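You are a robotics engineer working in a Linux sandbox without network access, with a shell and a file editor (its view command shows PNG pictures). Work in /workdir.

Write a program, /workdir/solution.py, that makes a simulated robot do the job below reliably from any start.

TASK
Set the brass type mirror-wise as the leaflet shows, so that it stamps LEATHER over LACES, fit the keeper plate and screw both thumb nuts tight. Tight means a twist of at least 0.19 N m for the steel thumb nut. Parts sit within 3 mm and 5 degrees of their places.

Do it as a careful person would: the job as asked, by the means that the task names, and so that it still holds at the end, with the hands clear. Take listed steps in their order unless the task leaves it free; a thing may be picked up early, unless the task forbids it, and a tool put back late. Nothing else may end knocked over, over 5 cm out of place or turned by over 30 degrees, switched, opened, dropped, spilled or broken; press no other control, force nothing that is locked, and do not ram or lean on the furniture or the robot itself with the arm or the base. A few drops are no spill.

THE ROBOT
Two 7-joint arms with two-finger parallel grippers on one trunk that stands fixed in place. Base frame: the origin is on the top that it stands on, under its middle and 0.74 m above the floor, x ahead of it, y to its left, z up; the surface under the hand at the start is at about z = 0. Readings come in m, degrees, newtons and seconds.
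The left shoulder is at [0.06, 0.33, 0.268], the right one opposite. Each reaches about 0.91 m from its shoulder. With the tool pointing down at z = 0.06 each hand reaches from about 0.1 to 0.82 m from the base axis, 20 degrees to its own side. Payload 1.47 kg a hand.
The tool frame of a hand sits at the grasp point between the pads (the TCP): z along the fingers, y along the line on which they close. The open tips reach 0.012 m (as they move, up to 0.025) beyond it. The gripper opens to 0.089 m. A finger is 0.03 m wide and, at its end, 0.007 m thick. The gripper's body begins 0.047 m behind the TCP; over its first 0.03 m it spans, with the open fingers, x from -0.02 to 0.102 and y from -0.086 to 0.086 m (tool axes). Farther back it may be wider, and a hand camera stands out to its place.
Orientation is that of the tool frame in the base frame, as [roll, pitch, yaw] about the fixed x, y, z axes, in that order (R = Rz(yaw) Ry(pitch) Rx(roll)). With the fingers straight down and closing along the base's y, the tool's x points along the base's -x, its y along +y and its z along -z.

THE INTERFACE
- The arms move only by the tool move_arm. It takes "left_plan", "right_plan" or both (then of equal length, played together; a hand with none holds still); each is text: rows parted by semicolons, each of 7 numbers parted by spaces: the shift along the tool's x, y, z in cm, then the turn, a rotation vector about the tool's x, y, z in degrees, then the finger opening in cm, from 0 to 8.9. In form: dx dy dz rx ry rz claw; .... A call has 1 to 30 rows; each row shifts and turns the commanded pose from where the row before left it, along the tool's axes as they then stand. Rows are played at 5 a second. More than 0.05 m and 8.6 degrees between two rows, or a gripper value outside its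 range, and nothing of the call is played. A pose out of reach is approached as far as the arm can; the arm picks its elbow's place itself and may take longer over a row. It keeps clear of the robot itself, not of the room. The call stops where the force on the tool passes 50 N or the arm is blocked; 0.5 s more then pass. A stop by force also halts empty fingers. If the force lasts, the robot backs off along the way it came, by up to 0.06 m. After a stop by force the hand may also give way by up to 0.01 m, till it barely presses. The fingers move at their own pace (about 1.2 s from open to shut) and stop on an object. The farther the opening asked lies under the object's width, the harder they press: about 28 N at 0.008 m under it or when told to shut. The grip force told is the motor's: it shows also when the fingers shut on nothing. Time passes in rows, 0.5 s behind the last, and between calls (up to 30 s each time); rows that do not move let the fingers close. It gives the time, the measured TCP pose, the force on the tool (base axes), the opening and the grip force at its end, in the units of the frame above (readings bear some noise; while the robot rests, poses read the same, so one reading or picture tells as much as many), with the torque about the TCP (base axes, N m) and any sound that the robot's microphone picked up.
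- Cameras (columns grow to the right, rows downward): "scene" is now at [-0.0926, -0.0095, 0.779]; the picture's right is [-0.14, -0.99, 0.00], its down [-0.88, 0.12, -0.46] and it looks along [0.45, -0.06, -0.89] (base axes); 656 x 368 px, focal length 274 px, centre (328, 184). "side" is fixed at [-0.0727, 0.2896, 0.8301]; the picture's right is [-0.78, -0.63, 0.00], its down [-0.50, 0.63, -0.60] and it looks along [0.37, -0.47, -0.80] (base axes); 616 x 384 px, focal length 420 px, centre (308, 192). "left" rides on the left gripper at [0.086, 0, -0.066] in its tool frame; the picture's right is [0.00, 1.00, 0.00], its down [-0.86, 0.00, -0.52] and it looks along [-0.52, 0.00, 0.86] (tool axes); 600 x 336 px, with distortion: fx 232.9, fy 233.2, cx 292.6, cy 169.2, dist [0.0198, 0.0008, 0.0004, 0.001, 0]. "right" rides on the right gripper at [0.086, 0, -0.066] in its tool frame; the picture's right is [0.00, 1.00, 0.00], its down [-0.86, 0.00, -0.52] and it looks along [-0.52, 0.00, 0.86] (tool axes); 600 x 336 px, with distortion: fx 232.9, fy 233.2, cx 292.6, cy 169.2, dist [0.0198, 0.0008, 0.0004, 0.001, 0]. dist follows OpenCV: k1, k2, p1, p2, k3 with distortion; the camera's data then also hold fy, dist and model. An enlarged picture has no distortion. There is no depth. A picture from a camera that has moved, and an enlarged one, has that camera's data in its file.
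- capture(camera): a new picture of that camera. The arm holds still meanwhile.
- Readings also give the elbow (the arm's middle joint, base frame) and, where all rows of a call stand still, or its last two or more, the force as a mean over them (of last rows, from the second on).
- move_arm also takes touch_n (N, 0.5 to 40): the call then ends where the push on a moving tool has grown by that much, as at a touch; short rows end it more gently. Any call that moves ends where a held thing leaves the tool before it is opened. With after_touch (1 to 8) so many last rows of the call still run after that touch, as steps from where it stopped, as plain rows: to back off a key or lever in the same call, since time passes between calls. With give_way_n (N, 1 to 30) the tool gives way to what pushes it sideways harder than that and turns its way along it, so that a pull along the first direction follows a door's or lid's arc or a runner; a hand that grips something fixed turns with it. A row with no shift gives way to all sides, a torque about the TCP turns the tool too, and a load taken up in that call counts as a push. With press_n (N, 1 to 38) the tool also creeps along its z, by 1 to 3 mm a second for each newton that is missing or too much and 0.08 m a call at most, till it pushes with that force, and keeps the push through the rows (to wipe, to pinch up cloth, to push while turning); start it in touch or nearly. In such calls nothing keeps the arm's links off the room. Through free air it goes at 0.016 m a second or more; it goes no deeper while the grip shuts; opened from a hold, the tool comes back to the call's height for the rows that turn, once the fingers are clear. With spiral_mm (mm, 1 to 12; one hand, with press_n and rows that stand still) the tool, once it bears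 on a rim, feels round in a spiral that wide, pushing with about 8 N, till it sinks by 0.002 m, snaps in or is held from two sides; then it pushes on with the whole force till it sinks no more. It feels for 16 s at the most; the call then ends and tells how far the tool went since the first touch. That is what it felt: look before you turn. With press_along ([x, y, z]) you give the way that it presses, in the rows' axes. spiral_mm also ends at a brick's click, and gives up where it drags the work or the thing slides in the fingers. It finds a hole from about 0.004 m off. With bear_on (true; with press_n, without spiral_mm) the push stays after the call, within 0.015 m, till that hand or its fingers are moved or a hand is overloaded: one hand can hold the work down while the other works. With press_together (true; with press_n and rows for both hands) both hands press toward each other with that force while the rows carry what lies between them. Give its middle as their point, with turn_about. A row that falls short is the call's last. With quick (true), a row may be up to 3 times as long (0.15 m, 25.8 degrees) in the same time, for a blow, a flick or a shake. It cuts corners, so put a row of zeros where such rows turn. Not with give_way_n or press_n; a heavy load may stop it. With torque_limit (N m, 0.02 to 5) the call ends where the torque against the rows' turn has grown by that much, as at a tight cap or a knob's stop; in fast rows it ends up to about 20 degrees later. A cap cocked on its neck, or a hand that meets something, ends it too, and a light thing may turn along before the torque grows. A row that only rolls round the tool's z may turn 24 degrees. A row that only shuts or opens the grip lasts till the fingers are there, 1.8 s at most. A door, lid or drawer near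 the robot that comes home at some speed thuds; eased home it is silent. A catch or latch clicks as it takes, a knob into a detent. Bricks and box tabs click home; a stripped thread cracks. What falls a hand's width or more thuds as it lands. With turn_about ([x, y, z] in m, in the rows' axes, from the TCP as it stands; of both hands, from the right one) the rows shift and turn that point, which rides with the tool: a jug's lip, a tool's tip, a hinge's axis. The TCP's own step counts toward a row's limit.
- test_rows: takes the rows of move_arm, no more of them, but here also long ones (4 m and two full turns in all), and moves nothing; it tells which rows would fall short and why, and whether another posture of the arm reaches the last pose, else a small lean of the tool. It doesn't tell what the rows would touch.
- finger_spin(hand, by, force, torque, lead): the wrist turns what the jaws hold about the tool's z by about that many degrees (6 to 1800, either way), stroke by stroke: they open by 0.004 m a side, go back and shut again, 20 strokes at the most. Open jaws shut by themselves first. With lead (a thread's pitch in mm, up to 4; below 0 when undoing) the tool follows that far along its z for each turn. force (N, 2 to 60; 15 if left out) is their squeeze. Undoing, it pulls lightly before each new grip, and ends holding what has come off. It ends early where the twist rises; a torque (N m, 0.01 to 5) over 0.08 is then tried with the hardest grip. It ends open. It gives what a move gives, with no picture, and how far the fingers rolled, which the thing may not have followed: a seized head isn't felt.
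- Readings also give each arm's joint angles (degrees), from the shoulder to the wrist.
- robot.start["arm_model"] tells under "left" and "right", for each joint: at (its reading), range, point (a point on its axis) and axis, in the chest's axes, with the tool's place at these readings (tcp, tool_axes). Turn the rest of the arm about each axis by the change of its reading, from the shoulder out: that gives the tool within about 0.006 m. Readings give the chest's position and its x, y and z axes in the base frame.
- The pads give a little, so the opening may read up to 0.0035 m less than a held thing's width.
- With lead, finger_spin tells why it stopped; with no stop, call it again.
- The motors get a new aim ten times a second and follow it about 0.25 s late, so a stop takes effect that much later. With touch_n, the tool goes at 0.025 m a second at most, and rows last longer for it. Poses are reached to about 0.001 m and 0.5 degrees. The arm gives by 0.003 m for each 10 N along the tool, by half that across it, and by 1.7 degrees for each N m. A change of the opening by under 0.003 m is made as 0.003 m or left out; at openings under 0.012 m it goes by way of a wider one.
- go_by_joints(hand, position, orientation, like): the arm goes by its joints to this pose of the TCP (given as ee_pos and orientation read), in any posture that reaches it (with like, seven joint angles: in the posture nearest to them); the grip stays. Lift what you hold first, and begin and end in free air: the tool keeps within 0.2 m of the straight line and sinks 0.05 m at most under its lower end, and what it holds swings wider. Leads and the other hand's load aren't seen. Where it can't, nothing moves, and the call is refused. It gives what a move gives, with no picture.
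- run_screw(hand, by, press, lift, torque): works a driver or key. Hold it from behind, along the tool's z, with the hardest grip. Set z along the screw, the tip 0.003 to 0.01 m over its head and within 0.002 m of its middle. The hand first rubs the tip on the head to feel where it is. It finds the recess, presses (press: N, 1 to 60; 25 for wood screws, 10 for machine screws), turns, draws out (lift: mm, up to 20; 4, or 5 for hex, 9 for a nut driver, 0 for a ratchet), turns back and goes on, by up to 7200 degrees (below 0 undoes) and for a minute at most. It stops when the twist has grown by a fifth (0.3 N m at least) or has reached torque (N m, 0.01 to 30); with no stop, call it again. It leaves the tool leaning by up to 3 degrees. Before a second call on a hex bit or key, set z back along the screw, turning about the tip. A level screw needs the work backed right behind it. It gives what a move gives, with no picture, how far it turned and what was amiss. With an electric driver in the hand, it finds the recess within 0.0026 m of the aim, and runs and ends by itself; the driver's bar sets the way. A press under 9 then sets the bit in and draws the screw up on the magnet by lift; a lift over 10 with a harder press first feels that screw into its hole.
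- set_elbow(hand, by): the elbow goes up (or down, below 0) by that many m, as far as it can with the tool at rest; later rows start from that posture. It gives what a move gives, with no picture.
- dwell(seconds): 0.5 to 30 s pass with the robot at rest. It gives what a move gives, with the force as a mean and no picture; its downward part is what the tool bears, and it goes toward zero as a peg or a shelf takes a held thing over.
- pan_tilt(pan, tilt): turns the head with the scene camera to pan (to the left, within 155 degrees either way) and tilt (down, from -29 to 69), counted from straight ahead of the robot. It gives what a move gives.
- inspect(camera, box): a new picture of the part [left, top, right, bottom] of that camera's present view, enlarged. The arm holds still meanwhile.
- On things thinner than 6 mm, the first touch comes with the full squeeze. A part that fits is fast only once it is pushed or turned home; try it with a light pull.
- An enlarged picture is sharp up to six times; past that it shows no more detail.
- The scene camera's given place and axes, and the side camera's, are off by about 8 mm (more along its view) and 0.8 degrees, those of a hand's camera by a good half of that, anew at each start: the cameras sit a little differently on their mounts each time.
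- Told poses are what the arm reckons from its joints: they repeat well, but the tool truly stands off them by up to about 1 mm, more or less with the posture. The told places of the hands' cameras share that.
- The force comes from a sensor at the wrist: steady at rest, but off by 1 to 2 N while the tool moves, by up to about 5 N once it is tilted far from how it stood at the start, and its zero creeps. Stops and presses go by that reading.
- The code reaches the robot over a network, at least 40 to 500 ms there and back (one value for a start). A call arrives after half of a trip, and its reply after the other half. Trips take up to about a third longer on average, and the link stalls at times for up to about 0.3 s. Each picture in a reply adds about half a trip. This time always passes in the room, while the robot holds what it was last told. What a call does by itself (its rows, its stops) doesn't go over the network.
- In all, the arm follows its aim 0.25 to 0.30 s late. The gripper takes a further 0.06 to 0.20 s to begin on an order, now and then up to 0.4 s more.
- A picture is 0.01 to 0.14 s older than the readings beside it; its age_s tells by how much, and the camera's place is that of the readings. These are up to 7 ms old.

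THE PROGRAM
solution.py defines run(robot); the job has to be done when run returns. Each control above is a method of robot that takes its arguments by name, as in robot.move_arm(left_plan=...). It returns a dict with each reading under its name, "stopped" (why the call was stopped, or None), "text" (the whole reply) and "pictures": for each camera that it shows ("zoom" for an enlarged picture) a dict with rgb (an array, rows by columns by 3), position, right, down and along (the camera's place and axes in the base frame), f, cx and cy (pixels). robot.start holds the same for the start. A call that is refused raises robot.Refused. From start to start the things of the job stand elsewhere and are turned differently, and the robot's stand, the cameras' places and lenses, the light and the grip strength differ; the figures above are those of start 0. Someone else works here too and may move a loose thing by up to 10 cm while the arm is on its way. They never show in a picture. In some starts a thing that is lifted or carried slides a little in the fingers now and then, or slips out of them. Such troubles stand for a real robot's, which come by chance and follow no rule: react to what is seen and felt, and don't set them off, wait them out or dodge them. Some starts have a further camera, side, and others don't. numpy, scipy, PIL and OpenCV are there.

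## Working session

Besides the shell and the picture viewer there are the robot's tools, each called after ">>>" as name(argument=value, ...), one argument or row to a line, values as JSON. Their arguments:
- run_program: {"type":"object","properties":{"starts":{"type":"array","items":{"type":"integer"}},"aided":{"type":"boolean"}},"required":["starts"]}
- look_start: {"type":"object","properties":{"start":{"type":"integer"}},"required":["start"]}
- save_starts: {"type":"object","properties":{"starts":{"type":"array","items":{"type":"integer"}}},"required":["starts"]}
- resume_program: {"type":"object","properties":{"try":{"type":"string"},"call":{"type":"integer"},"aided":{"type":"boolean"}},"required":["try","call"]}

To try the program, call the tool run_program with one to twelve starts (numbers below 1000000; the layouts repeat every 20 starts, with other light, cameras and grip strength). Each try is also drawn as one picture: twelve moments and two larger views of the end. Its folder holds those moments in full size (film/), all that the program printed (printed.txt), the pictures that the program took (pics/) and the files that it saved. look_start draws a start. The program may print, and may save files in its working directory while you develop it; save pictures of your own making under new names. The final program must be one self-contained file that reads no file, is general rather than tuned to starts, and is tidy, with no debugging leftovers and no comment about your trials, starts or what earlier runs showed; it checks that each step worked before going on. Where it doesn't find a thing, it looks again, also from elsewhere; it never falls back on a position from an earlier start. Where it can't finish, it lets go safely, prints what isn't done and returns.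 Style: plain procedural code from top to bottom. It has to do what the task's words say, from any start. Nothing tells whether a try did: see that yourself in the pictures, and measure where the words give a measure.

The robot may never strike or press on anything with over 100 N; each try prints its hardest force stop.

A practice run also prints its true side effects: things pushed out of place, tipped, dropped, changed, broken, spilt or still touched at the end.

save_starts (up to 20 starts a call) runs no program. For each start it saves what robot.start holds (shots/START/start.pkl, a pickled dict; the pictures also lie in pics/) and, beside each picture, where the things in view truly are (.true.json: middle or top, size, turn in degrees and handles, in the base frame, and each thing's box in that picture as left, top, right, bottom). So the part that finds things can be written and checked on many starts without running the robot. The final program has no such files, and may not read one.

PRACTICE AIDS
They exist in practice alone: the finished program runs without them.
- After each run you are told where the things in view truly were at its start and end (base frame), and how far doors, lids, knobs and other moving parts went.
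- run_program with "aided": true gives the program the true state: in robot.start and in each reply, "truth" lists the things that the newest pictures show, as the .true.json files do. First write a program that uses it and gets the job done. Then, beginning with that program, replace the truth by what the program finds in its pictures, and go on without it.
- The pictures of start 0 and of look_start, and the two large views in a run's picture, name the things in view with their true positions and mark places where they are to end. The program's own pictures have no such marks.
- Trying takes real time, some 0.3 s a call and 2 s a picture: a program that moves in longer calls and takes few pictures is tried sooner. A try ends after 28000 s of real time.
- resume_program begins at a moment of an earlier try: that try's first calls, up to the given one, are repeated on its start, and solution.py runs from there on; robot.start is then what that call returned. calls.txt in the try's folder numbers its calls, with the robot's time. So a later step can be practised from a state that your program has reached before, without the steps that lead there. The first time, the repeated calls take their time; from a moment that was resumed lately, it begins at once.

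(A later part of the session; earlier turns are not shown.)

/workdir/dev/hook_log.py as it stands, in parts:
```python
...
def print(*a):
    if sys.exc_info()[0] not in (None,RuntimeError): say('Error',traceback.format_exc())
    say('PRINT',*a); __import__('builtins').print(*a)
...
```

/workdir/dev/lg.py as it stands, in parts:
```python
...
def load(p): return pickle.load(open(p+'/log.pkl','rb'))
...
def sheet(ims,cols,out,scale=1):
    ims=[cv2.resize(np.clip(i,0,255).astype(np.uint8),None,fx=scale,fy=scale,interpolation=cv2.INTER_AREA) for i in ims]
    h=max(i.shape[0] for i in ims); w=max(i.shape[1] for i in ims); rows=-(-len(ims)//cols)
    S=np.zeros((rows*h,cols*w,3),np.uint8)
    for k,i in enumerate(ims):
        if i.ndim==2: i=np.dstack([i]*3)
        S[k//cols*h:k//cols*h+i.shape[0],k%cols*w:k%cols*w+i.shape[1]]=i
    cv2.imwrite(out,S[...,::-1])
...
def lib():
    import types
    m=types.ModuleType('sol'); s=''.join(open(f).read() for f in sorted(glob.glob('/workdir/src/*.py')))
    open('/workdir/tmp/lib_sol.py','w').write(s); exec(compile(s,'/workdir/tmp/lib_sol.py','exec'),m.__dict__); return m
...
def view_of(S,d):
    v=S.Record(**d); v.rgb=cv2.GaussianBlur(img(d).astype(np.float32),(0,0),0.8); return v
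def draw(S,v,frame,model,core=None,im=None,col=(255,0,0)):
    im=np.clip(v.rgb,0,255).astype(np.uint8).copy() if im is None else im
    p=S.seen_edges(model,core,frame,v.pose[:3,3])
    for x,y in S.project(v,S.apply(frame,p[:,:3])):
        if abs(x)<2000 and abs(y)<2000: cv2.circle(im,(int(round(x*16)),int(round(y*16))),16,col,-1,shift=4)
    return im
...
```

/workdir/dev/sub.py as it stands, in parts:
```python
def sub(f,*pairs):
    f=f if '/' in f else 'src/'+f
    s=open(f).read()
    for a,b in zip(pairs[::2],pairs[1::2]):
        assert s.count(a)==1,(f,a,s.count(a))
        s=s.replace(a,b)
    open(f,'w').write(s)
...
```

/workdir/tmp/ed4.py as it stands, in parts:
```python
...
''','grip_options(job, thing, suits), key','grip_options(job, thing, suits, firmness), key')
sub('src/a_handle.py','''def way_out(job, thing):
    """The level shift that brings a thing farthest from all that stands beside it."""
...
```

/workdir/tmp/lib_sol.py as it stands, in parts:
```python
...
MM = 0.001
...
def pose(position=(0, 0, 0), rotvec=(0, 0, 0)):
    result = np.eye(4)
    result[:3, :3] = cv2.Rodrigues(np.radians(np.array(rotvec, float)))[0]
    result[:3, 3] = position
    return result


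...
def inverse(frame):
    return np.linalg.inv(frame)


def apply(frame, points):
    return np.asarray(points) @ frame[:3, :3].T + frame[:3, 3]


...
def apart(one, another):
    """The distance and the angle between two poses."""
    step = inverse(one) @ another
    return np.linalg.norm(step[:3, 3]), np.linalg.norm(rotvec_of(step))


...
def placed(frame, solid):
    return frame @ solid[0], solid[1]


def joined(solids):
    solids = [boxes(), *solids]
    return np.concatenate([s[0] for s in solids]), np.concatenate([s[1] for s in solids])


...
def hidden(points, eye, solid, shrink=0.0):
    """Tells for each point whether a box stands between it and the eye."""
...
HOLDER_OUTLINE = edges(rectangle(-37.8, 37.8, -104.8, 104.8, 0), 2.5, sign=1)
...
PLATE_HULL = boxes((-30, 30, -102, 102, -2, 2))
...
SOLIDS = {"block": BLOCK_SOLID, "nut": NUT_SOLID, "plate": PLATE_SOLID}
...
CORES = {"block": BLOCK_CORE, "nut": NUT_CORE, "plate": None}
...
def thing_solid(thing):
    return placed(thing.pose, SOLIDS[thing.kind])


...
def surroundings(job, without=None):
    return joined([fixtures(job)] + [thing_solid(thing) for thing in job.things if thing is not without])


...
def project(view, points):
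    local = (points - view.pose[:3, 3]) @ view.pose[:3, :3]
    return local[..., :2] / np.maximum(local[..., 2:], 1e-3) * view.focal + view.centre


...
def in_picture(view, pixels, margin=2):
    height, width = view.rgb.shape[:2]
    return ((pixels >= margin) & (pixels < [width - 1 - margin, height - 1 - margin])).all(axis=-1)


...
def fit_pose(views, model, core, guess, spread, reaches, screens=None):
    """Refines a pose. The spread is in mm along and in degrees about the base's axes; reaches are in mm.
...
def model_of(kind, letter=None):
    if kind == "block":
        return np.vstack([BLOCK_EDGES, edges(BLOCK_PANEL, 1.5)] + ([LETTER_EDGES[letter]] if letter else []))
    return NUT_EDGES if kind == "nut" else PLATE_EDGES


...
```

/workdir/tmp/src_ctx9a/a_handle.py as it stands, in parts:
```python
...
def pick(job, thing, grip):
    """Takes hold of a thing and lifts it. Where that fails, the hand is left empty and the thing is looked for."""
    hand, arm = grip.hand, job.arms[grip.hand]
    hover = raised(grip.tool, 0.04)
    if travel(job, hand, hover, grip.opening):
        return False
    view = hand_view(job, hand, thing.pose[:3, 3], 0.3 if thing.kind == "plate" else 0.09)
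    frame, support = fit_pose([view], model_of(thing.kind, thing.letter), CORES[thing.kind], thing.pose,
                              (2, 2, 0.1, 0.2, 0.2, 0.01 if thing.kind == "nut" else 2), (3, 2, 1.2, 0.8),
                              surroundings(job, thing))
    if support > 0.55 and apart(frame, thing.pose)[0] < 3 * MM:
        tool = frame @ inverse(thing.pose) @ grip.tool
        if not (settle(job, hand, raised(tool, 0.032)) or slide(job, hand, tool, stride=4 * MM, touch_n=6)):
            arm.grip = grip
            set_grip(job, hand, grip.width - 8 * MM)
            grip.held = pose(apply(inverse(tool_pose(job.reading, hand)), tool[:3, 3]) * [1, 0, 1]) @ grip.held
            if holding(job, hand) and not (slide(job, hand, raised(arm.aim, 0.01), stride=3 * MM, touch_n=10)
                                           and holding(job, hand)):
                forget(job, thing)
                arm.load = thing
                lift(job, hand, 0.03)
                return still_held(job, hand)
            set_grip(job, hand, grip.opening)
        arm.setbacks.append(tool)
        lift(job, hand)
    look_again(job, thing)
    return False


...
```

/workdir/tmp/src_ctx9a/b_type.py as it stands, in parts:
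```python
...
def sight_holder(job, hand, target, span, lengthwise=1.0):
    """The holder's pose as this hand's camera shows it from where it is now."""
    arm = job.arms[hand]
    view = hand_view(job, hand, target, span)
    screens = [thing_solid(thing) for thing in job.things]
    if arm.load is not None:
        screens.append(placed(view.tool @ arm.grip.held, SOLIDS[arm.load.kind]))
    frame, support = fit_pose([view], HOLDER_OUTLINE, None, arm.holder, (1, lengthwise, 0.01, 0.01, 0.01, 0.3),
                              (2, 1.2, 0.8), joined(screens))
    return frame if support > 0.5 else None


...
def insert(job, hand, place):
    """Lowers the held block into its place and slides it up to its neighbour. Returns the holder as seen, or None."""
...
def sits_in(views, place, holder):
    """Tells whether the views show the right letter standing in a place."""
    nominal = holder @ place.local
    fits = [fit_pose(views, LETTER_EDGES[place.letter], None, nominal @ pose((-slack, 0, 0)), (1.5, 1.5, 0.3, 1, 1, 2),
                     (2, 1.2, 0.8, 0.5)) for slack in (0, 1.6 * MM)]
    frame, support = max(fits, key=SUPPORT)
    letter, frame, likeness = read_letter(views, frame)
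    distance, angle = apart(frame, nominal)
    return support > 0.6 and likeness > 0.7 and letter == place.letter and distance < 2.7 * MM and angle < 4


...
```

```bash
cd /workdir && cat > tmp/t_sits2.py <<'EOF'
import pickle,numpy as np,collections
R=pickle.load(open('tmp/sits_a.pkl','rb'))+pickle.load(open('tmp/sits_b.pkl','rb'))
print(len(R))
for v in range(3):
    rows=[(r,r[5+v]) for r in R if r[5+v][1] is not None]
    same=[x for r,x in rows if x[1]==r[4]]
    print('variant',v,len(rows),'other letter',len(rows)-len(same))
    print(np.histogram2d([x[2] for x in same],[x[0] for x in same],bins=([0,.6,.7,.8,.85,.9,.95,1.01],[0,.3,.4,.5,.6,.7,.8,.9,1.01]))[0].astype(int))
for r in R:
    x=r[7]
    if x[1] is not None and (x[1]!=r[4] or x[0]<0.62 or x[2]<0.85 or x[3]>2.5 or x[5]>3):
        print(r[:5],' | '.join('%.2f %s %.2f d%.1f a%.1f %.0f'%x for x in (r[5],r[7])))
EOF
python3 tmp/t_sits2.py
```

```text
1929
variant 0 1599 other letter 13
[[  0   1   2   0   0   0   0   0]
 [  1   0   1   4   0   1   0   0]
 [  0   0   0   0   0   0   0   0]
 [  0   1   1   0   1   0   0   0]
 [  0   0   1   1   0   0   0   0]
 [  1   0   4   3   2   4   5   0]
 [  0   1   3  49 160 184 260 895]]
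variant 1 1599 other letter 13
[[   0    2    2    0    0    0    0    0]
 [   1    0    0    3    2    1    0    0]
 [   0    0    0    0    0    0    0    0]
 [   0    0    0    1    1    0    0    0]
 [   0    0    1    0    1    0    0    0]
 [   1    0    4    3    3    7    0    6]
 [   0    0    2   11   67  121  185 1161]]
variant 2 1599 other letter 16
[[   0    1    2    0    0    0    0    0]
 [   1    0    0    3    2    1    0    0]
 [   0    0    0    0    0    0    0    0]
 [   0    0    1    0    2    0    0    0]
 [   0    0    1    0    0    0    0    0]
 [   0    0    2    5    4    6    2    6]
 [   0    0    1    7   59  111  194 1172]]
['032_start266', 780, np.float64(0.0), 'letter 4 of LEATHER', 'T'] 0.43 T 0.99 d2.2 a0.2 0 | 0.45 L 0.86 d1.0 a0.1 180
['032_start266', 789, np.float64(-0.03), 'letter 4 of LEATHER', 'T'] 0.37 T 0.99 d1.9 a0.3 0 | 0.44 L 0.90 d0.2 a0.4 180
['032_start266', 798, np.float64(0.03), 'letter 4 of LEATHER', 'T'] 0.45 L 0.84 d0.4 a0.3 180 | 0.48 L 0.84 d0.4 a0.2 180
['039_start306', 619, np.float64(0.0), 'letter 6 of LEATHER', 'E'] 0.60 E 0.86 d1.7 a0.2 0 | 0.63 E 0.84 d1.6 a0.1 0
['039_start306', 638, np.float64(0.03), 'letter 6 of LEATHER', 'E'] 0.63 E 0.82 d1.9 a0.2 0 | 0.63 E 0.82 d1.9 a0.1 0
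['039_start306', 891, np.float64(0.0), 'letter 2 of LACES', 'A'] 0.19 A 0.95 d1.2 a0.5 1 | 0.24 L 0.42 d0.1 a0.7 179
['039_start306', 900, np.float64(-0.03), 'letter 2 of LACES', 'A'] 0.23 L 0.41 d0.1 a0.9 179 | 0.32 L 0.42 d0.1 a1.1 179
['039_start306', 910, np.float64(0.03), 'letter 2 of LACES', 'A'] 0.22 L 0.38 d0.2 a0.3 90 | 0.30 L 0.38 d0.2 a0.3 90
['042_start327', 1814, np.float64(0.0), 'letter 5 of LEATHER', 'H'] 0.72 H 0.98 d0.4 a0.3 180 | 0.78 H 0.98 d0.4 a0.2 180
['042_start327', 2044, np.float64(0.0), 'letter 5 of LEATHER', 'H'] 0.72 H 0.98 d0.3 a0.3 180 | 0.77 H 0.98 d0.2 a0.2 180
['042_start327', 2053, np.float64(-0.03), 'letter 3 of LEATHER', 'A'] 0.52 A 0.99 d0.3 a0.3 0 | 0.55 A 0.99 d0.2 a0.1 0
['042_start327', 2053, np.float64(-0.03), 'letter 2 of LACES', 'A'] 0.51 A 0.99 d0.2 a0.3 0 | 0.53 A 0.98 d0.1 a0.1 0
['042_start327', 2077, np.float64(0.0), 'letter 1 of LEATHER', 'L'] 0.55 L 0.95 d0.2 a0.2 0 | 0.56 L 0.95 d0.2 a0.1 0
['042_start327', 2077, np.float64(0.0), 'letter 3 of LEATHER', 'A'] 0.48 A 0.94 d0.5 a0.5 0 | 0.51 A 0.94 d0.5 a0.3 0
['042_start327', 2077, np.float64(0.0), 'letter 4 of LEATHER', 'T'] 0.45 T 0.94 d0.9 a0.2 0 | 0.46 T 0.94 d0.9 a0.2 0
['042_start327', 2077, np.float64(0.0), 'letter 5 of LEATHER', 'H'] 0.54 H 0.96 d0.6 a0.4 180 | 0.68 H 0.95 d0.7 a0.2 180
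['042_start327', 2077, np.float64(0.0), 'letter 6 of LEATHER', 'E'] 0.59 E 0.99 d1.0 a0.1 0 | 0.61 E 0.99 d0.9 a0.1 0
['042_start327', 2077, np.float64(0.0), 'letter 2 of LACES', 'A'] 0.47 A 0.93 d0.5 a0.5 1 | 0.49 A 0.93 d0.5 a0.3 0
['042_start327', 2077, np.float64(0.0), 'letter 3 of LACES', 'C'] 0.41 C 0.87 d0.6 a0.2 0 | 0.47 C 0.87 d0.5 a0.1 0
['042_start327', 2077, np.float64(0.0), 'letter 4 of LACES', 'E'] 0.48 E 0.84 d0.1 a0.5 0 | 0.49 E 0.82 d0.2 a0.2 0
['042_start327', 2077, np.float64(0.0), 'letter 5 of LACES', 'S'] 0.39 S 0.82 d1.7 a0.4 0 | 0.45 S 0.98 d1.0 a0.1 0
['042_start327', 2086, np.float64(-0.03), 'letter 2 of LEATHER', 'E'] 0.60 E 0.98 d0.4 a0.3 0 | 0.61 E 0.98 d0.4 a0.1 0
['042_start327', 2086, np.float64(-0.03), 'letter 3 of LEATHER', 'A'] 0.57 A 0.99 d0.8 a0.3 0 | 0.58 A 0.99 d0.6 a0.2 0
['042_start327', 2086, np.float64(-0.03), 'letter 4 of LEATHER', 'T'] 0.44 T 0.96 d1.2 a0.2 0 | 0.55 T 0.95 d0.7 a0.2 0
['042_start327', 2167, np.float64(0.0), 'letter 4 of LEATHER', 'T'] 0.54 T 0.95 d0.7 a0.2 0 | 0.60 T 0.95 d0.6 a0.1 0
['042_start327', 2167, np.float64(0.0), 'letter 5 of LEATHER', 'H'] 0.60 H 0.97 d0.7 a0.3 180 | 0.68 H 0.97 d0.7 a0.3 180
['042_start327', 2167, np.float64(0.0), 'letter 4 of LACES', 'E'] 0.57 E 0.98 d1.3 a0.3 0 | 0.58 E 0.98 d1.2 a0.1 0
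['042_start327', 2176, np.float64(-0.03), 'letter 3 of LEATHER', 'A'] 0.52 A 0.98 d0.3 a0.3 0 | 0.54 A 0.98 d0.2 a0.1 0
['042_start327', 2176, np.float64(-0.03), 'letter 2 of LACES', 'A'] 0.51 A 0.98 d0.3 a0.3 0 | 0.53 A 0.98 d0.2 a0.1 0
['042_start327', 2176, np.float64(-0.03), 'letter 3 of LACES', 'C'] 0.42 C 0.98 d0.8 a0.2 0 | 0.51 C 0.93 d1.3 a0.1 0
['042_start327', 2264, np.float64(0.0), 'letter 5 of LEATHER', 'H'] 0.69 H 0.98 d0.4 a0.3 180 | 0.77 H 0.98 d0.4 a0.2 180
['042_start327', 2273, np.float64(-0.03), 'letter 4 of LACES', 'E'] 0.57 E 0.99 d1.0 a0.2 0 | 0.57 E 0.98 d1.0 a0.2 0
['023_start23', 1137, np.float64(0.0), 'letter 1 of LACES', 'L'] 0.49 T 0.72 d0.7 a0.5 179 | 0.53 T 0.72 d0.7 a0.4 180
['023_start23', 1146, np.float64(-0.03), 'letter 1 of LACES', 'L'] 0.50 T 0.71 d0.7 a0.5 180 | 0.51 T 0.71 d0.7 a0.4 180
['025_start213', 338, np.float64(0.0), 'letter 3 of LEATHER', 'A'] 0.12 L 0.49 d1.2 a0.2 90 | 0.25 L 0.48 d1.5 a0.3 90
['025_start213', 347, np.float64(-0.03), 'letter 3 of LEATHER', 'A'] 0.20 S 0.41 d2.4 a0.5 90 | 0.28 S 0.41 d2.4 a0.3 90
['025_start213', 356, np.float64(0.03), 'letter 3 of LEATHER', 'A'] 0.11 L 0.47 d1.4 a0.4 180 | 0.15 L 0.48 d1.4 a0.2 180
['027_start248', 488, np.float64(0.0), 'letter 7 of LEATHER', 'R'] 0.57 R 0.94 d2.7 a0.8 1 | 0.82 R 0.94 d2.8 a0.9 1
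['027_start248', 506, np.float64(0.03), 'letter 7 of LEATHER', 'R'] 0.59 R 0.95 d2.6 a0.8 1 | 0.75 R 0.95 d2.6 a0.7 1
['032_start269', 1927, np.float64(0.0), 'letter 3 of LEATHER', 'A'] 0.52 A 0.60 d0.2 a0.2 0 | 0.59 A 0.60 d0.2 a0.2 0
['032_start269', 1927, np.float64(0.0), 'letter 4 of LEATHER', 'T'] 0.16 E 0.36 d3.5 a1.5 91 | 0.19 E 0.35 d3.6 a0.6 91
['032_start269', 1927, np.float64(0.0), 'letter 5 of LEATHER', 'H'] 0.47 T 0.48 d0.4 a0.4 90 | 0.59 T 0.48 d0.4 a0.2 90
['032_start269', 1936, np.float64(-0.03), 'letter 3 of LEATHER', 'A'] 0.59 A 0.63 d0.3 a0.3 0 | 0.68 A 0.63 d0.3 a0.2 0
['032_start269', 1936, np.float64(-0.03), 'letter 4 of LEATHER', 'T'] 0.20 L 0.47 d1.2 a0.7 179 | 0.21 L 0.46 d1.3 a0.2 180
['032_start269', 1936, np.float64(-0.03), 'letter 5 of LEATHER', 'H'] 0.41 H 0.90 d0.5 a0.2 0 | 0.55 H 0.90 d0.5 a0.2 0
['032_start269', 1945, np.float64(0.03), 'letter 3 of LEATHER', 'A'] 0.72 A 0.65 d0.8 a0.2 0 | 0.80 A 0.65 d0.8 a0.2 0
['032_start269', 1945, np.float64(0.03), 'letter 4 of LEATHER', 'T'] 0.11 L 0.58 d2.7 a1.4 179 | 0.11 L 0.58 d2.7 a0.7 179
['032_start269', 1945, np.float64(0.03), 'letter 5 of LEATHER', 'H'] 0.52 H 0.62 d0.9 a0.2 0 | 0.70 H 0.62 d0.9 a0.2 0
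['032_start269', 2163, np.float64(0.0), 'letter 3 of LEATHER', 'A'] 0.77 A 0.97 d2.7 a0.4 0 | 1.00 A 0.97 d2.8 a0.4 0
['032_start269', 2172, np.float64(-0.03), 'letter 3 of LEATHER', 'A'] 0.87 A 0.98 d3.0 a0.3 0 | 1.00 A 0.98 d3.0 a0.3 0
['032_start269', 2181, np.float64(0.03), 'letter 3 of LEATHER', 'A'] 0.15 A 0.68 d0.6 a0.9 1 | 0.23 A 0.62 d0.5 a0.4 0
['032_start274', 941, np.float64(-0.0), 'letter 1 of LEATHER', 'L'] 0.44 H 0.40 d0.4 a0.4 0 | 0.49 H 0.40 d0.4 a0.3 0
['032_start274', 941, np.float64(-0.0), 'letter 2 of LEATHER', 'E'] 0.46 E 0.63 d0.7 a0.5 0 | 0.55 E 0.63 d0.7 a0.3 0
['032_start274', 950, np.float64(-0.03), 'letter 1 of LEATHER', 'L'] 0.44 L 0.42 d0.5 a0.2 0 | 0.47 L 0.42 d0.5 a0.2 0
['032_start274', 950, np.float64(-0.03), 'letter 2 of LEATHER', 'E'] 0.44 E 0.59 d1.9 a0.4 0 | 0.49 E 0.59 d1.9 a0.3 0
['032_start274', 959, np.float64(0.03), 'letter 1 of LEATHER', 'L'] 0.36 L 0.34 d1.0 a0.4 0 | 0.38 L 0.34 d1.0 a0.3 0
['032_start274', 959, np.float64(0.03), 'letter 2 of LEATHER', 'E'] 0.55 E 0.66 d0.8 a0.5 1 | 0.58 E 0.66 d0.8 a0.4 0
```

```bash
cd /workdir && grep -n " H " runs/042_start327/log.txt | cut -c1-200 | head -60; grep -h "sits.* H H" runs/0[34]*/log.txt | awk '{print $NF, $(NF-1)}' | grep -c "1[78][0-9]\."; grep -h "sits.* H H" runs/0[34]*/log.txt | wc -l; grep -l "sits.* H H.*1[78][0-9]\." runs/0[234]*/log.txt
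```

```text
230:2230.3 c1448      = examine [410.3 -85.6] -> block H [404.4 -87.8  26.2] tilt0 yaw15.9 s0.98
232:2230.3 c1448  pick block H [404.4 -87.8  26.2] tilt0 yaw15.9 s0.98 | left w18 open27 tilt0 cost1.0 held [11.  -0.  23.1]
239:2282.1 c1476  sits True H H like 0.98 sup 1.00 [-0.8  0.3  0. ] [0.1 0.1 0.1]
255:2345.7 c1522    sits True H H like 0.99 sup 0.56 [-0.6  0.6  0.1] [ 0.2 -0.3  0.1]
273:2412.7 c1576    sits True H H like 0.99 sup 0.63 [0.2 0.1 0.1] [0.1 0.3 0.1]
332:2797.3 c1814    sits False H H like 0.98 sup 0.51 [-0.3  0.3  0.1] [   0.4    0.1 -180. ]
338:2806.7 c1823    sits False H None like 0.00 sup 0.80 [ 0.2 -0.2 -0.1] [-0.   0.1  0.1]
340:2816.6 c1832    sits True H H like 0.99 sup 0.86 [-0.7 -0.3  0. ] [ 0.1  0.  -0. ]
398:3159.5 c2044    sits False H H like 0.98 sup 0.57 [0.2 0.1 0.2] [ -0.4  -0.2 179.9]
406:3169.7 c2053    sits False H None like 0.00 sup 0.72 [ 0.1 -0.4  0. ] [-0.  -0.   0.3]
408:3180.0 c2062    sits True H H like 0.98 sup 0.84 [-0.6 -0.3  0.1] [ 0.1 -0.1 -0. ]
417:3199.1 c2077  sits False H H like 0.96 sup 0.49 [0.2 0.6 0. ] [ -0.4  -0.5 179.9]
428:3208.7 c2086  sits False H None like 0.00 sup 0.73 [ 0.1 -0.6  0.1] [-0.   0.1  0.2]
436:3219.6 c2095  sits True H H like 0.98 sup 0.81 [-0.9 -0.3  0.2] [ 0.2 -0.2 -0. ]
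465:3337.2 c2167    sits False H H like 0.97 sup 0.50 [-0.3  0.7  0. ] [   0.4    0.4 -179.9]
474:3346.8 c2176    sits False H None like 0.00 sup 0.74 [ 0.1 -0.6 -0.2] [0.1 0.2 0.3]
478:3357.0 c2185    sits True H H like 0.98 sup 0.84 [-0.6 -0.3  0.2] [ 0.1 -0.   0. ]
488:3375.4 c2201  sits True H H like 0.98 sup 0.56 [0.3 0.3 0.1] [ 0.1 -0.2  0. ]
514:3463.8 c2264  sits False H H like 0.98 sup 0.58 [ 0.4 -0.   0.1] [   0.3    0.2 -179.9]
522:3473.4 c2273  sits False H None like 0.00 sup 0.74 [ 0.3 -0.3  0. ] [-0.  -0.   0.2]
524:3483.3 c2282  sits True H H like 0.98 sup 0.79 [-0.8 -0.1  0. ] [ 0.1 -0.1  0.1]
5
274
runs/042_start327/log.txt
```

```bash
cd /workdir && cp -r src tmp/src_ctx10a && python3 - <<'EOF'
import sys; sys.path.insert(0,'dev')
from sub import *
sub('src/b_type.py','''                     (2, 1.2, 0.8, 0.5)) for slack''','''                     (2, 1.2, 0.8, 0.8)) for slack''')
sub('src/b_type.py','support > 0.6 and likeness > 0.7 and','support > 0.42 and likeness > 0.75 and')
sub('src/b_type.py','''        screens.append(placed(view.tool @ arm.grip.held, SOLIDS[arm.load.kind]))
    frame, support = fit_pose([view], HOLDER_OUTLINE, None, arm.holder, (1, lengthwise, 0.01, 0.01, 0.01, 0.3),
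                              (2, 1.2, 0.8), joined(screens))''','''        load = PLATE_HULL if arm.load.kind == "plate" else SOLIDS[arm.load.kind]
        screens.append(placed(view.tool @ arm.grip.held, load))
    frame, support = fit_pose([view], HOLDER_OUTLINE, None, arm.holder, (1, lengthwise, 0.01, 0.01, 0.01, 0.3),
                              (4, 3, 2, 1.2, 1.2), joined(screens))''')
sub('src/a_handle.py','(3, 2, 1.2, 0.8),','(3, 2, 1.2, 1.2),')
EOF
cat > tmp/t_margins2.py <<'EOF'
import sys,glob,collections; sys.path.insert(0,'dev')
from lg import *
S=lib(); MM=S.MM
import __main__; __main__.Record=S.Record
np.set_printoptions(precision=2,suppress=True,linewidth=200)
P=collections.defaultdict(list); H=collections.defaultdict(list); I=collections.defaultdict(list)
for r in sorted(sum((glob.glob('runs/'+p) for p in sys.argv[1:]),[])):
    L,J=load(r)
    for tag,c,vs,extra in L:
        if tag=='pick':
            hand,target,j=extra; v=view_of(S,vs[0])
            t=min(j.things,key=lambda t:np.linalg.norm(t.pose[:3,3]-target))
            o=[];F=[]
            for last in (0.8,1.2):
                f,s=S.fit_pose([v],S.model_of(t.kind,t.letter),S.CORES[t.kind],t.pose,(2,2,.1,.2,.2,.01 if t.kind=='nut' else 2),(3,2,1.2,last),S.surroundings(j,t)); o+=[s,S.apart(f,t.pose)[0]*1000]; F.append(f)
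            P[t.kind].append((o[2],o[3],o[0],o[1],S.apart(*F)[0]*1000,S.apart(*F)[1],r[5:],c))
        if tag=='sight_holder':
            hand,target,j=extra; v=view_of(S,vs[0]); arm=j.arms[hand]
            o=[]
            for re,sol in (((2,1.2,.8),S.SOLIDS[arm.load.kind]),((4,3,2,1.2,1.2),S.PLATE_HULL if arm.load.kind=='plate' else S.SOLIDS[arm.load.kind])):
                scr=[S.thing_solid(t) for t in j.things]+[S.placed(v.tool@arm.grip.held,sol)]
                f,s=S.fit_pose([v],S.HOLDER_OUTLINE,None,arm.holder,(1,.05 if arm.load.kind=='block' else 1,.01,.01,.01,.3),re,S.joined(scr)); o+=[s,(f@S.inverse(arm.holder)@np.append(target,1))[:2]*1000-target[:2]*1000]
            H[arm.load.kind].append((*o,r[5:],c))
for k,v in P.items():
    print('pick',k,len(v),np.percentile([x[0] for x in v],[0,2,5,10,25,50]),'diff',np.percentile([x[4] for x in v],[50,90,98,100]),np.percentile([x[5] for x in v],[50,90,98,100]))
    for x in sorted(v)[:4]: print('   ',np.array(x[:6]),x[6:])
for k,v in H.items():
    print('sight',k,len(v),np.percentile([h[0] for h in v],[0,1,2,5,10,50]),np.percentile([h[2] for h in v],[0,1,2,5,10,50]),'diff',np.percentile([np.linalg.norm(h[1]-h[3]) for h in v],[50,90,98,100]))
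    for h in v:
        if h[2]<0.72 or np.linalg.norm(h[1]-h[3])>0.3: print('   %.2f'%h[0],h[1],'%.2f'%h[2],h[3],h[4:])
EOF
(timeout 550 python3 tmp/t_margins2.py '039*' '040*' > tmp/m_a.txt & timeout 550 python3 tmp/t_margins2.py '041*' '042*' > tmp/m_b.txt; wait); cat tmp/m_a.txt tmp/m_b.txt
```

```text
pick block 221 [0.   0.77 0.84 0.89 0.94 0.97] diff [0.01 0.04 0.08 0.16] [0.03 0.07 0.11 0.29]
    [0. 0. 0. 0. 0. 0.] ('040_start319', 290)
    [0. 0. 0. 0. 0. 0.] ('040_start306', 245)
    [0.7  0.95 0.67 0.98 0.03 0.04] ('039_start306', 915)
    [0.75 0.31 0.66 0.35 0.04 0.29] ('040_start316', 446)
pick plate 15 [0.71 0.72 0.75 0.77 0.78 0.85] diff [0.04 0.08 0.1  0.11] [0.03 0.04 0.05 0.05]
    [0.71 1.07 0.71 1.06 0.04 0.02] ('040_start312', 977)
    [0.77 0.85 0.66 0.92 0.07 0.02] ('040_start319', 962)
    [0.77 0.51 0.68 0.53 0.03 0.01] ('040_start314', 1145)
    [0.78 0.39 0.62 0.37 0.02 0.04] ('039_start308', 881)
pick nut 25 [0.24 0.56 0.91 0.91 0.93 0.95] diff [0.05 0.07 0.13 0.18] [0.   0.   0.01 0.01]
    [0.24 0.65 0.18 0.62 0.18 0.  ] ('039_start302', 878)
    [0.91 0.6  0.91 0.59 0.04 0.  ] ('040_start315', 1056)
    [0.91 1.28 0.91 1.33 0.05 0.  ] ('039_start302', 930)
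    [0.91 0.41 0.93 0.43 0.02 0.  ] ('040_start316', 909)
sight block 143 [0.89 0.92 0.94 0.97 0.97 0.99] [0.9  0.92 0.95 0.97 0.97 0.99] diff [0.   0.01 0.03 0.04]
sight plate 12 [0.62 0.63 0.64 0.68 0.74 0.9 ] [0.76 0.76 0.76 0.76 0.77 0.97] diff [0.22 0.32 0.38 0.4 ]
   0.90 [-0.21 -0.04] 0.87 [ 0.11 -0.01] ('039_start304', 857)
   0.62 [-0.69 -0.29] 0.82 [-0.3  -0.37] ('040_start316', 856)
   0.84 [ 0.02 -0.02] 0.76 [ 0.33 -0.08] ('040_start319', 1041)
sight nut 22 [0.75 0.77 0.79 0.85 0.93 0.99] [0.87 0.87 0.88 0.89 0.94 1.  ] diff [0.01 0.03 0.1  0.14]
pick block 360 [0.   0.8  0.86 0.89 0.94 0.97] diff [0.01 0.03 0.07 0.19] [0.03 0.07 0.12 0.25]
    [0. 0. 0. 0. 0. 0.] ('042_start338', 275)
    [0. 0. 0. 0. 0. 0.] ('041_start318', 693)
    [0.06 0.7  0.06 0.71 0.08 0.13] ('041_start331', 599)
    [0.17 0.59 0.16 0.53 0.06 0.04] ('042_start324', 259)
pick plate 17 [0.71 0.72 0.73 0.74 0.81 0.82] diff [0.03 0.11 0.14 0.15] [0.03 0.04 0.06 0.06]
    [0.71 0.86 0.61 0.92 0.06 0.03] ('041_start317', 1066)
    [0.74 1.07 0.66 1.07 0.04 0.02] ('041_start337', 1129)
    [0.74 0.65 0.65 0.53 0.15 0.02] ('042_start327', 2224)
    [0.76 1.76 0.73 1.74 0.03 0.01] ('042_start321', 1160)
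pick nut 46 [0.   0.69 0.82 0.86 0.91 0.94] diff [0.04 0.05 0.06 0.06] [0.   0.01 0.01 0.01]
    [0. 0. 0. 0. 0. 0.] ('042_start327', 2287)
    [0.77 0.47 0.7  0.5  0.03 0.  ] ('042_start323', 1106)
    [0.81 0.54 0.77 0.55 0.02 0.  ] ('042_start322', 1150)
    [0.86 0.38 0.84 0.36 0.02 0.  ] ('042_start329', 963)
sight block 219 [0.   0.81 0.83 0.91 0.96 0.99] [0.67 0.81 0.83 0.93 0.97 0.99] diff [0.   0.01 0.04 1.71]
   0.00 [-0.35 -0.01] 0.67 [-2.06 -0.07] ('042_start327', 860)
sight plate 16 [0.52 0.54 0.56 0.63 0.7  0.87] [0.48 0.49 0.5  0.52 0.54 0.91] diff [0.16 0.31 1.23 1.62]
   0.74 [-0.32 -0.55] 0.53 [-0.27 -0.55] ('041_start317', 1100)
   0.76 [-0.37 -0.06] 0.60 [-0.08 -0.04] ('042_start322', 1033)
   0.52 [ 0.65 -1.19] 0.87 [-0.96 -1.14] ('042_start324', 1016)
   0.67 [-0.18 -0.25] 0.48 [-0.1  -0.27] ('042_start329', 698)
   0.74 [ 0.79 -0.13] 0.55 [ 0.61 -0.07] ('042_start335', 2412)
   0.92 [-0.59  0.06] 0.96 [-0.26  0.11] ('042_start338', 1029)
sight nut 33 [0.44 0.54 0.63 0.81 0.89 0.94] [0.86 0.87 0.88 0.89 0.89 0.99] diff [0.02 0.07 1.29 1.51]
   0.74 [-0.16  0.93] 0.98 [-1.65  0.71] ('042_start321', 1259)
   0.44 [-1.06 -1.33] 1.00 [-2.23 -1.27] ('042_start327', 2346)
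```

```bash
cd /workdir && cat > tmp/t_sp.py <<'EOF'
import sys,glob,collections; sys.path.insert(0,'dev')
from lg import *
S=lib(); MM=S.MM
import __main__; __main__.Record=S.Record
np.set_printoptions(precision=2,suppress=True,linewidth=200)
ims=[]
for r,cc in (('041_start317',1100),('042_start322',1033),('042_start324',1016),('042_start329',698),('042_start335',2412),('040_start316',856)):
    L,J=load('runs/'+r)
    for tag,c,vs,extra in L:
        if tag=='sight_holder' and c==cc:
            hand,target,j=extra; v=view_of(S,vs[0]); arm=j.arms[hand]
            o=[]
            for re in ((2,1.2,.8),(2,1.2,1.2),(4,3,2,1.2,1.2)):
              for sol in (S.SOLIDS['plate'],S.PLATE_HULL):
                scr=S.joined([S.thing_solid(t) for t in j.things]+[S.placed(v.tool@arm.grip.held,sol)])
                f,s=S.fit_pose([v],S.HOLDER_OUTLINE,None,arm.holder,(1,1,.01,.01,.01,.3),re,scr); o+=['%.2f %s'%(s,(f@S.inverse(arm.holder)@np.append(target,1))[:2]*1000-target[:2]*1000)]
            print(r,o)
            pts=S.apply(f,S.HOLDER_OUTLINE[:,:3]); eye=v.pose[:3,3]
            free=S.in_picture(v,S.project(v,pts),4)&~S.hidden(pts,eye,v.screens,-.5*MM)&~S.hidden(pts,eye,scr,.7*MM)
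            im=draw(S,v,f,S.HOLDER_OUTLINE[free]); ims.append(im)
sheet(ims,2,'tmp/sp.png',1.3)
EOF
python3 tmp/t_sp.py
```

```text
041_start317 ['0.74 [-0.32 -0.55]', '0.52 [-0.27 -0.57]', '0.74 [-0.31 -0.54]', '0.53 [-0.27 -0.55]', '0.74 [-0.31 -0.54]', '0.53 [-0.27 -0.55]']
042_start322 ['0.76 [-0.37 -0.06]', '0.61 [-0.1  -0.07]', '0.77 [-0.37 -0.  ]', '0.61 [-0.09 -0.04]', '0.78 [-0.37  0.01]', '0.60 [-0.08 -0.04]']
042_start324 ['0.52 [ 0.65 -1.19]', '0.83 [-1.02 -1.13]', '0.52 [ 0.65 -1.18]', '0.87 [-0.96 -1.13]', '0.52 [ 0.65 -1.19]', '0.87 [-0.96 -1.14]']
042_start329 ['0.67 [-0.18 -0.25]', '0.48 [-0.1  -0.29]', '0.67 [-0.19 -0.25]', '0.48 [-0.1  -0.27]', '0.67 [-0.19 -0.26]', '0.48 [-0.1  -0.27]']
042_start335 ['0.74 [ 0.79 -0.13]', '0.53 [ 0.63 -0.1 ]', '0.75 [ 0.79 -0.11]', '0.55 [ 0.62 -0.08]', '0.75 [ 0.79 -0.09]', '0.55 [ 0.61 -0.07]']
040_start316 ['0.62 [-0.69 -0.29]', '0.82 [-0.3  -0.33]', '0.65 [-0.65 -0.3 ]', '0.82 [-0.3  -0.38]', '0.65 [-0.65 -0.3 ]', '0.82 [-0.3  -0.37]']
```

View /workdir/tmp/sp.png

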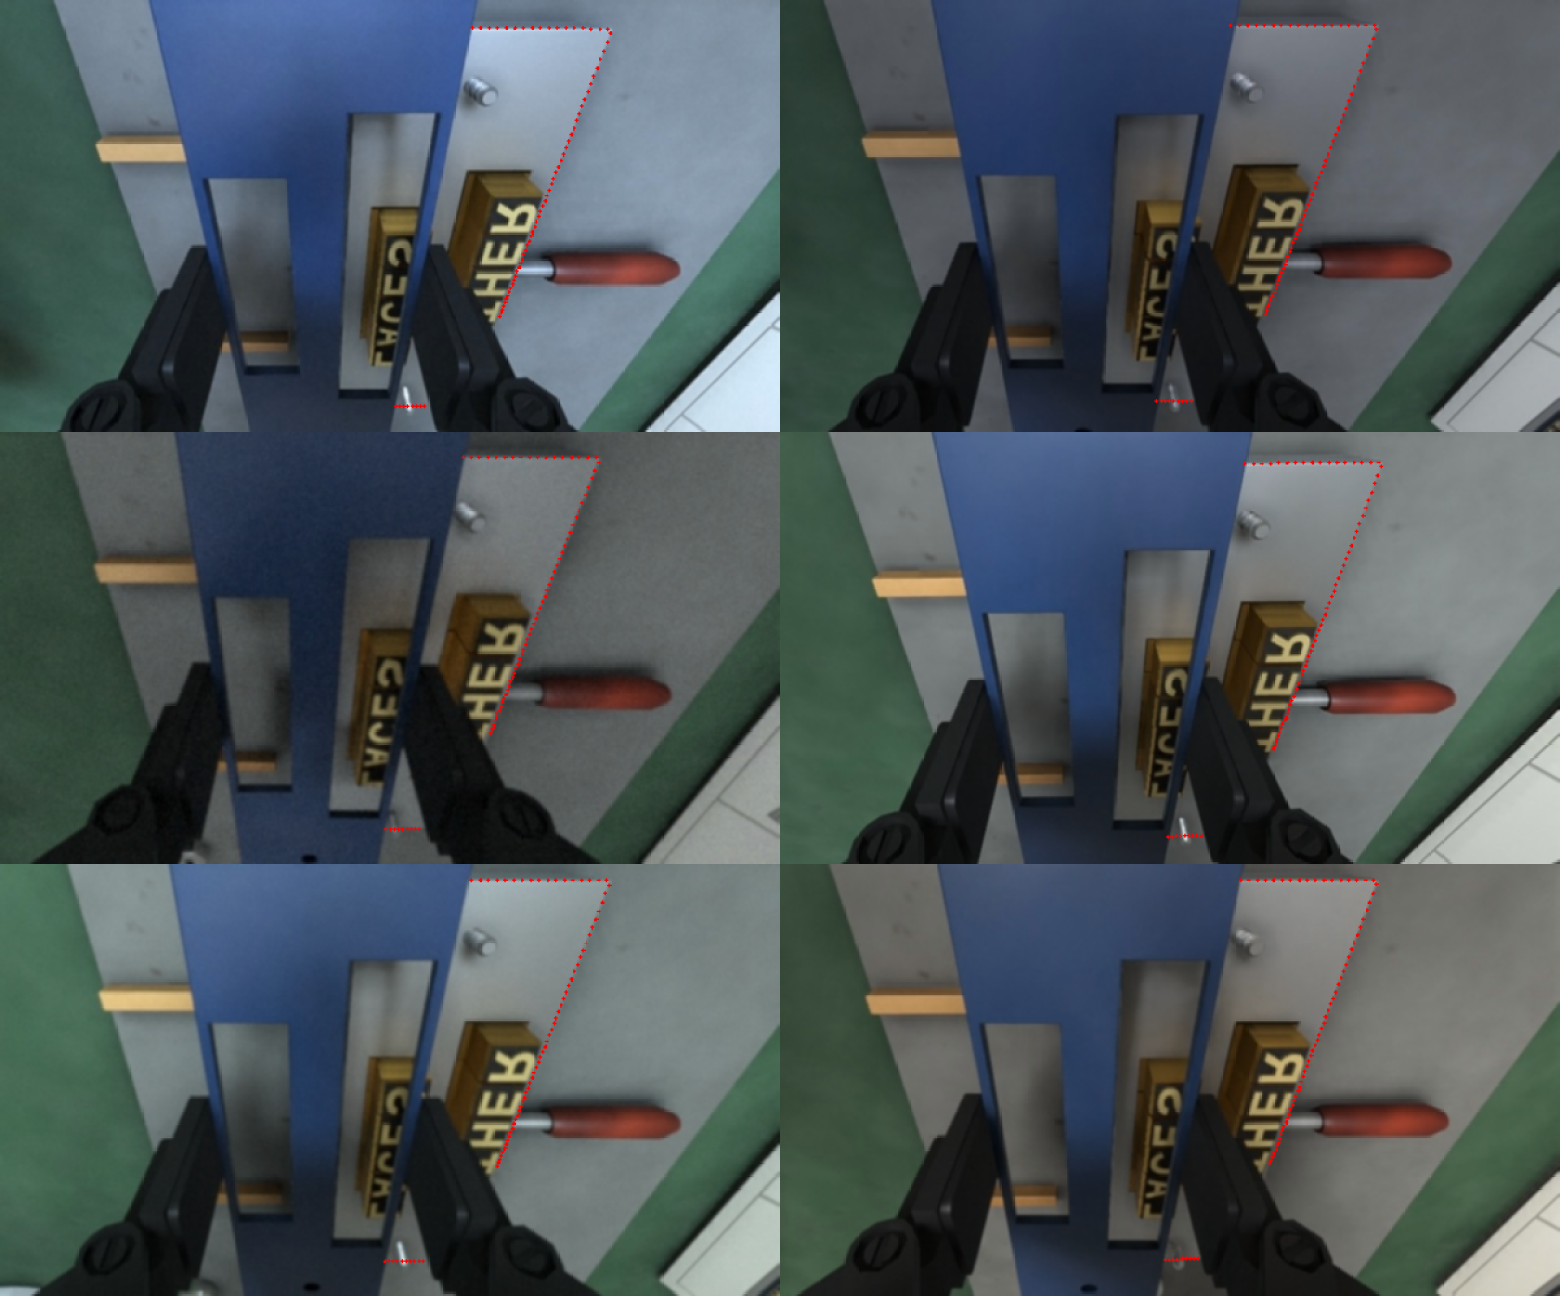

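```bash
cd /workdir && cat > tmp/t_sp2.py <<'EOF'
import sys,glob,collections; sys.path.insert(0,'dev')
from lg import *
S=lib(); MM=S.MM
import __main__; __main__.Record=S.Record
np.set_printoptions(precision=2,suppress=True,linewidth=200)
H=collections.defaultdict(list)
for r in sorted(sum((glob.glob('runs/'+p) for p in sys.argv[1:]),[])):
    L,J=load(r)
    for tag,c,vs,extra in L:
        if tag=='sight_holder':
            hand,target,j=extra; v=view_of(S,vs[0]); arm=j.arms[hand]
            o=[]
            for re,sol,grow in (((2,1.2,.8),S.SOLIDS[arm.load.kind],0),((4,3,2,1.2,1.2),S.PLATE_HULL if arm.load.kind=='plate' else S.SOLIDS[arm.load.kind],2)):
                scr=S.joined([S.thing_solid(t) for t in j.things]+[S.placed(v.tool@arm.grip.held,sol)]); scr=(scr[0],scr[1]+grow*MM)
                f,s=S.fit_pose([v],S.HOLDER_OUTLINE,None,arm.holder,(1,.05 if arm.load.kind=='block' else 1,.01,.01,.01,.3),re,scr); o+=[s,(f@S.inverse(arm.holder)@np.append(target,1))[:2]*1000-target[:2]*1000]
            pts=S.apply(f,S.HOLDER_OUTLINE[:,:3]); eye=v.pose[:3,3]
            free=S.in_picture(v,S.project(v,pts),4)&~S.hidden(pts,eye,v.screens,-.5*MM)&~S.hidden(pts,eye,scr,.7*MM)
            n=(int((free&(abs(S.HOLDER_OUTLINE[:,4])>.5)).sum()),int((free&(abs(S.HOLDER_OUTLINE[:,3])>.5)).sum()))
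            H[arm.load.kind].append((*o,r[5:],c,n))
for k,v in H.items():
    print('sight',k,len(v),np.percentile([h[0] for h in v],[0,1,2,5,10,50]),np.percentile([h[2] for h in v],[0,1,2,5,10,50]),'diff',np.percentile([np.linalg.norm(h[1]-h[3]) for h in v],[50,90,98,100]),'n',np.percentile([h[-1] for h in v],[0,5,50],axis=0).T.tolist())
    for h in v:
        if h[2]<0.72 or np.linalg.norm(h[1]-h[3])>0.3 or k=='plate': print('   %.2f'%h[0],h[1],'%.2f'%h[2],h[3],h[4:])
EOF
(timeout 550 python3 tmp/t_sp2.py '039*' '040*' > tmp/m_a.txt & timeout 550 python3 tmp/t_sp2.py '041*' '042*' > tmp/m_b.txt; wait); cat tmp/m_a.txt tmp/m_b.txt
```

```text
sight block 143 [0.89 0.92 0.94 0.97 0.97 0.99] [0.91 0.95 0.96 0.97 0.97 0.99] diff [0.   0.01 0.03 0.04] n [[55.0, 58.0, 67.0], [0.0, 0.0, 0.0]]
sight plate 12 [0.62 0.63 0.64 0.68 0.74 0.9 ] [0.89 0.9  0.9  0.9  0.91 0.96] diff [0.23 0.36 0.39 0.39] n [[22.0, 22.0, 22.5], [7.0, 7.0, 22.5]]
   0.72 [ 0.52 -0.23] 0.96 [ 0.16 -0.18] ('039_start302', 825, (23, 23))
   0.90 [-0.21 -0.04] 0.91 [ 0.12 -0.02] ('039_start304', 857, (39, 7))
   0.90 [-0.06 -0.2 ] 0.98 [-0.03 -0.17] ('039_start306', 1217, (22, 22))
   0.91 [-0.08  0.42] 0.95 [0.1  0.43] ('039_start308', 891, (22, 22))
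   0.86 [-0.18 -0.31] 0.98 [-0.15 -0.28] ('040_start306', 1105, (22, 22))
   0.98 [-0.2  -0.08] 0.98 [-0.18 -0.16] ('040_start312', 987, (22, 23))
   0.84 [-0.3   0.15] 0.97 [-0.06  0.08] ('040_start313', 1043, (52, 7))
   0.92 [ 0.06 -0.45] 0.96 [ 0.26 -0.4 ] ('040_start314', 1155, (26, 23))
   0.92 [-0.38 -0.39] 0.95 [-0.11 -0.3 ] ('040_start314', 1165, (22, 21))
   0.95 [-0.5   0.34] 0.93 [-0.36  0.35] ('040_start315', 918, (22, 23))
   0.62 [-0.69 -0.29] 0.93 [-0.31 -0.39] ('040_start316', 856, (23, 23))
   0.84 [ 0.02 -0.02] 0.89 [ 0.34 -0.07] ('040_start319', 1041, (23, 24))
sight nut 22 [0.75 0.77 0.79 0.85 0.93 0.99] [0.98 0.98 0.98 0.99 1.   1.  ] diff [0.03 0.22 0.43 0.55] n [[38.0, 38.1, 73.0], [2.0, 3.0, 22.5]]
   1.00 [-0.5  -0.89] 1.00 [-0.46 -0.34] ('040_start313', 1106, (41, 3))
sight block 219 [0.   0.81 0.83 0.91 0.96 0.99] [0.67 0.83 0.92 0.95 0.97 0.99] diff [0.   0.01 0.04 1.71] n [[54.0, 58.0, 70.0], [0.0, 0.0, 0.0]]
   0.00 [-0.35 -0.01] 0.67 [-2.06 -0.07] ('042_start327', 860, (73, 8))
sight plate 16 [0.52 0.54 0.56 0.63 0.7  0.87] [0.71 0.73 0.74 0.78 0.84 0.93] diff [0.15 0.36 1.13 1.46] n [[21.0, 21.0, 22.5], [7.0, 7.75, 23.0]]
   0.74 [-0.32 -0.55] 0.86 [-0.27 -0.54] ('041_start317', 1100, (23, 21))
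   0.84 [0.26 0.39] 0.93 [0.42 0.37] ('041_start318', 1162, (23, 23))
   0.95 [-0.18 -0.1 ] 0.98 [-0.11 -0.08] ('041_start331', 1087, (21, 23))
   0.95 [-0.21  0.71] 0.98 [-0.12  0.69] ('041_start337', 1139, (21, 23))
   0.96 [-0.06 -0.25] 0.97 [ 0.01 -0.32] ('042_start320', 957, (57, 23))
   0.97 [-0.56  0.61] 0.95 [-0.37  0.62] ('042_start321', 1170, (21, 23))
   0.76 [-0.37 -0.06] 0.91 [-0.08 -0.04] ('042_start322', 1033, (23, 23))
   0.81 [-0.11 -0.4 ] 0.95 [-0.07 -0.4 ] ('042_start323', 1001, (49, 24))
   0.52 [ 0.65 -1.19] 0.87 [-0.8  -1.14] ('042_start324', 1016, (23, 23))
   0.87 [0.14 0.41] 0.93 [0.03 0.38] ('042_start325', 917, (21, 23))
   0.87 [-0.58 -0.3 ] 0.93 [-0.22 -0.2 ] ('042_start326', 974, (22, 8))
   0.90 [-1.13 -0.56] 0.93 [-0.95 -0.27] ('042_start327', 2234, (21, 8))
   0.67 [-0.18 -0.25] 0.71 [-0.05 -0.29] ('042_start329', 698, (23, 21))
   0.96 [ 0.12 -0.31] 0.93 [ 0.13 -0.18] ('042_start334', 1049, (22, 7))
   0.74 [ 0.79 -0.13] 0.81 [ 0.59 -0.08] ('042_start335', 2412, (23, 24))
   0.92 [-0.59  0.06] 0.95 [-0.3  0.1] ('042_start338', 1029, (22, 22))
sight nut 33 [0.44 0.54 0.63 0.81 0.89 0.94] [0.93 0.94 0.95 0.97 0.98 1.  ] diff [0.07 0.36 1.28 1.49] n [[38.0, 38.6, 67.0], [2.0, 2.6, 19.0]]
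   0.94 [ 0.12 -0.53] 1.00 [ 0.19 -0.23] ('041_start317', 1328, (42, 3))
   0.98 [-0.43 -0.38] 1.00 [-0.41 -0.  ] ('041_start337', 1780, (62, 2))
   0.74 [-0.16  0.93] 0.99 [-1.64  0.88] ('042_start321', 1259, (75, 3))
   0.99 [-0.09 -0.41] 1.00 [-0.09 -0.04] ('042_start322', 1098, (41, 3))
   0.44 [-1.06 -1.33] 1.00 [-2.22 -1.26] ('042_start327', 2346, (72, 23))
   0.89 [ 0.18 -0.68] 1.00 [ 0.2  -0.38] ('042_start329', 766, (40, 3))
```

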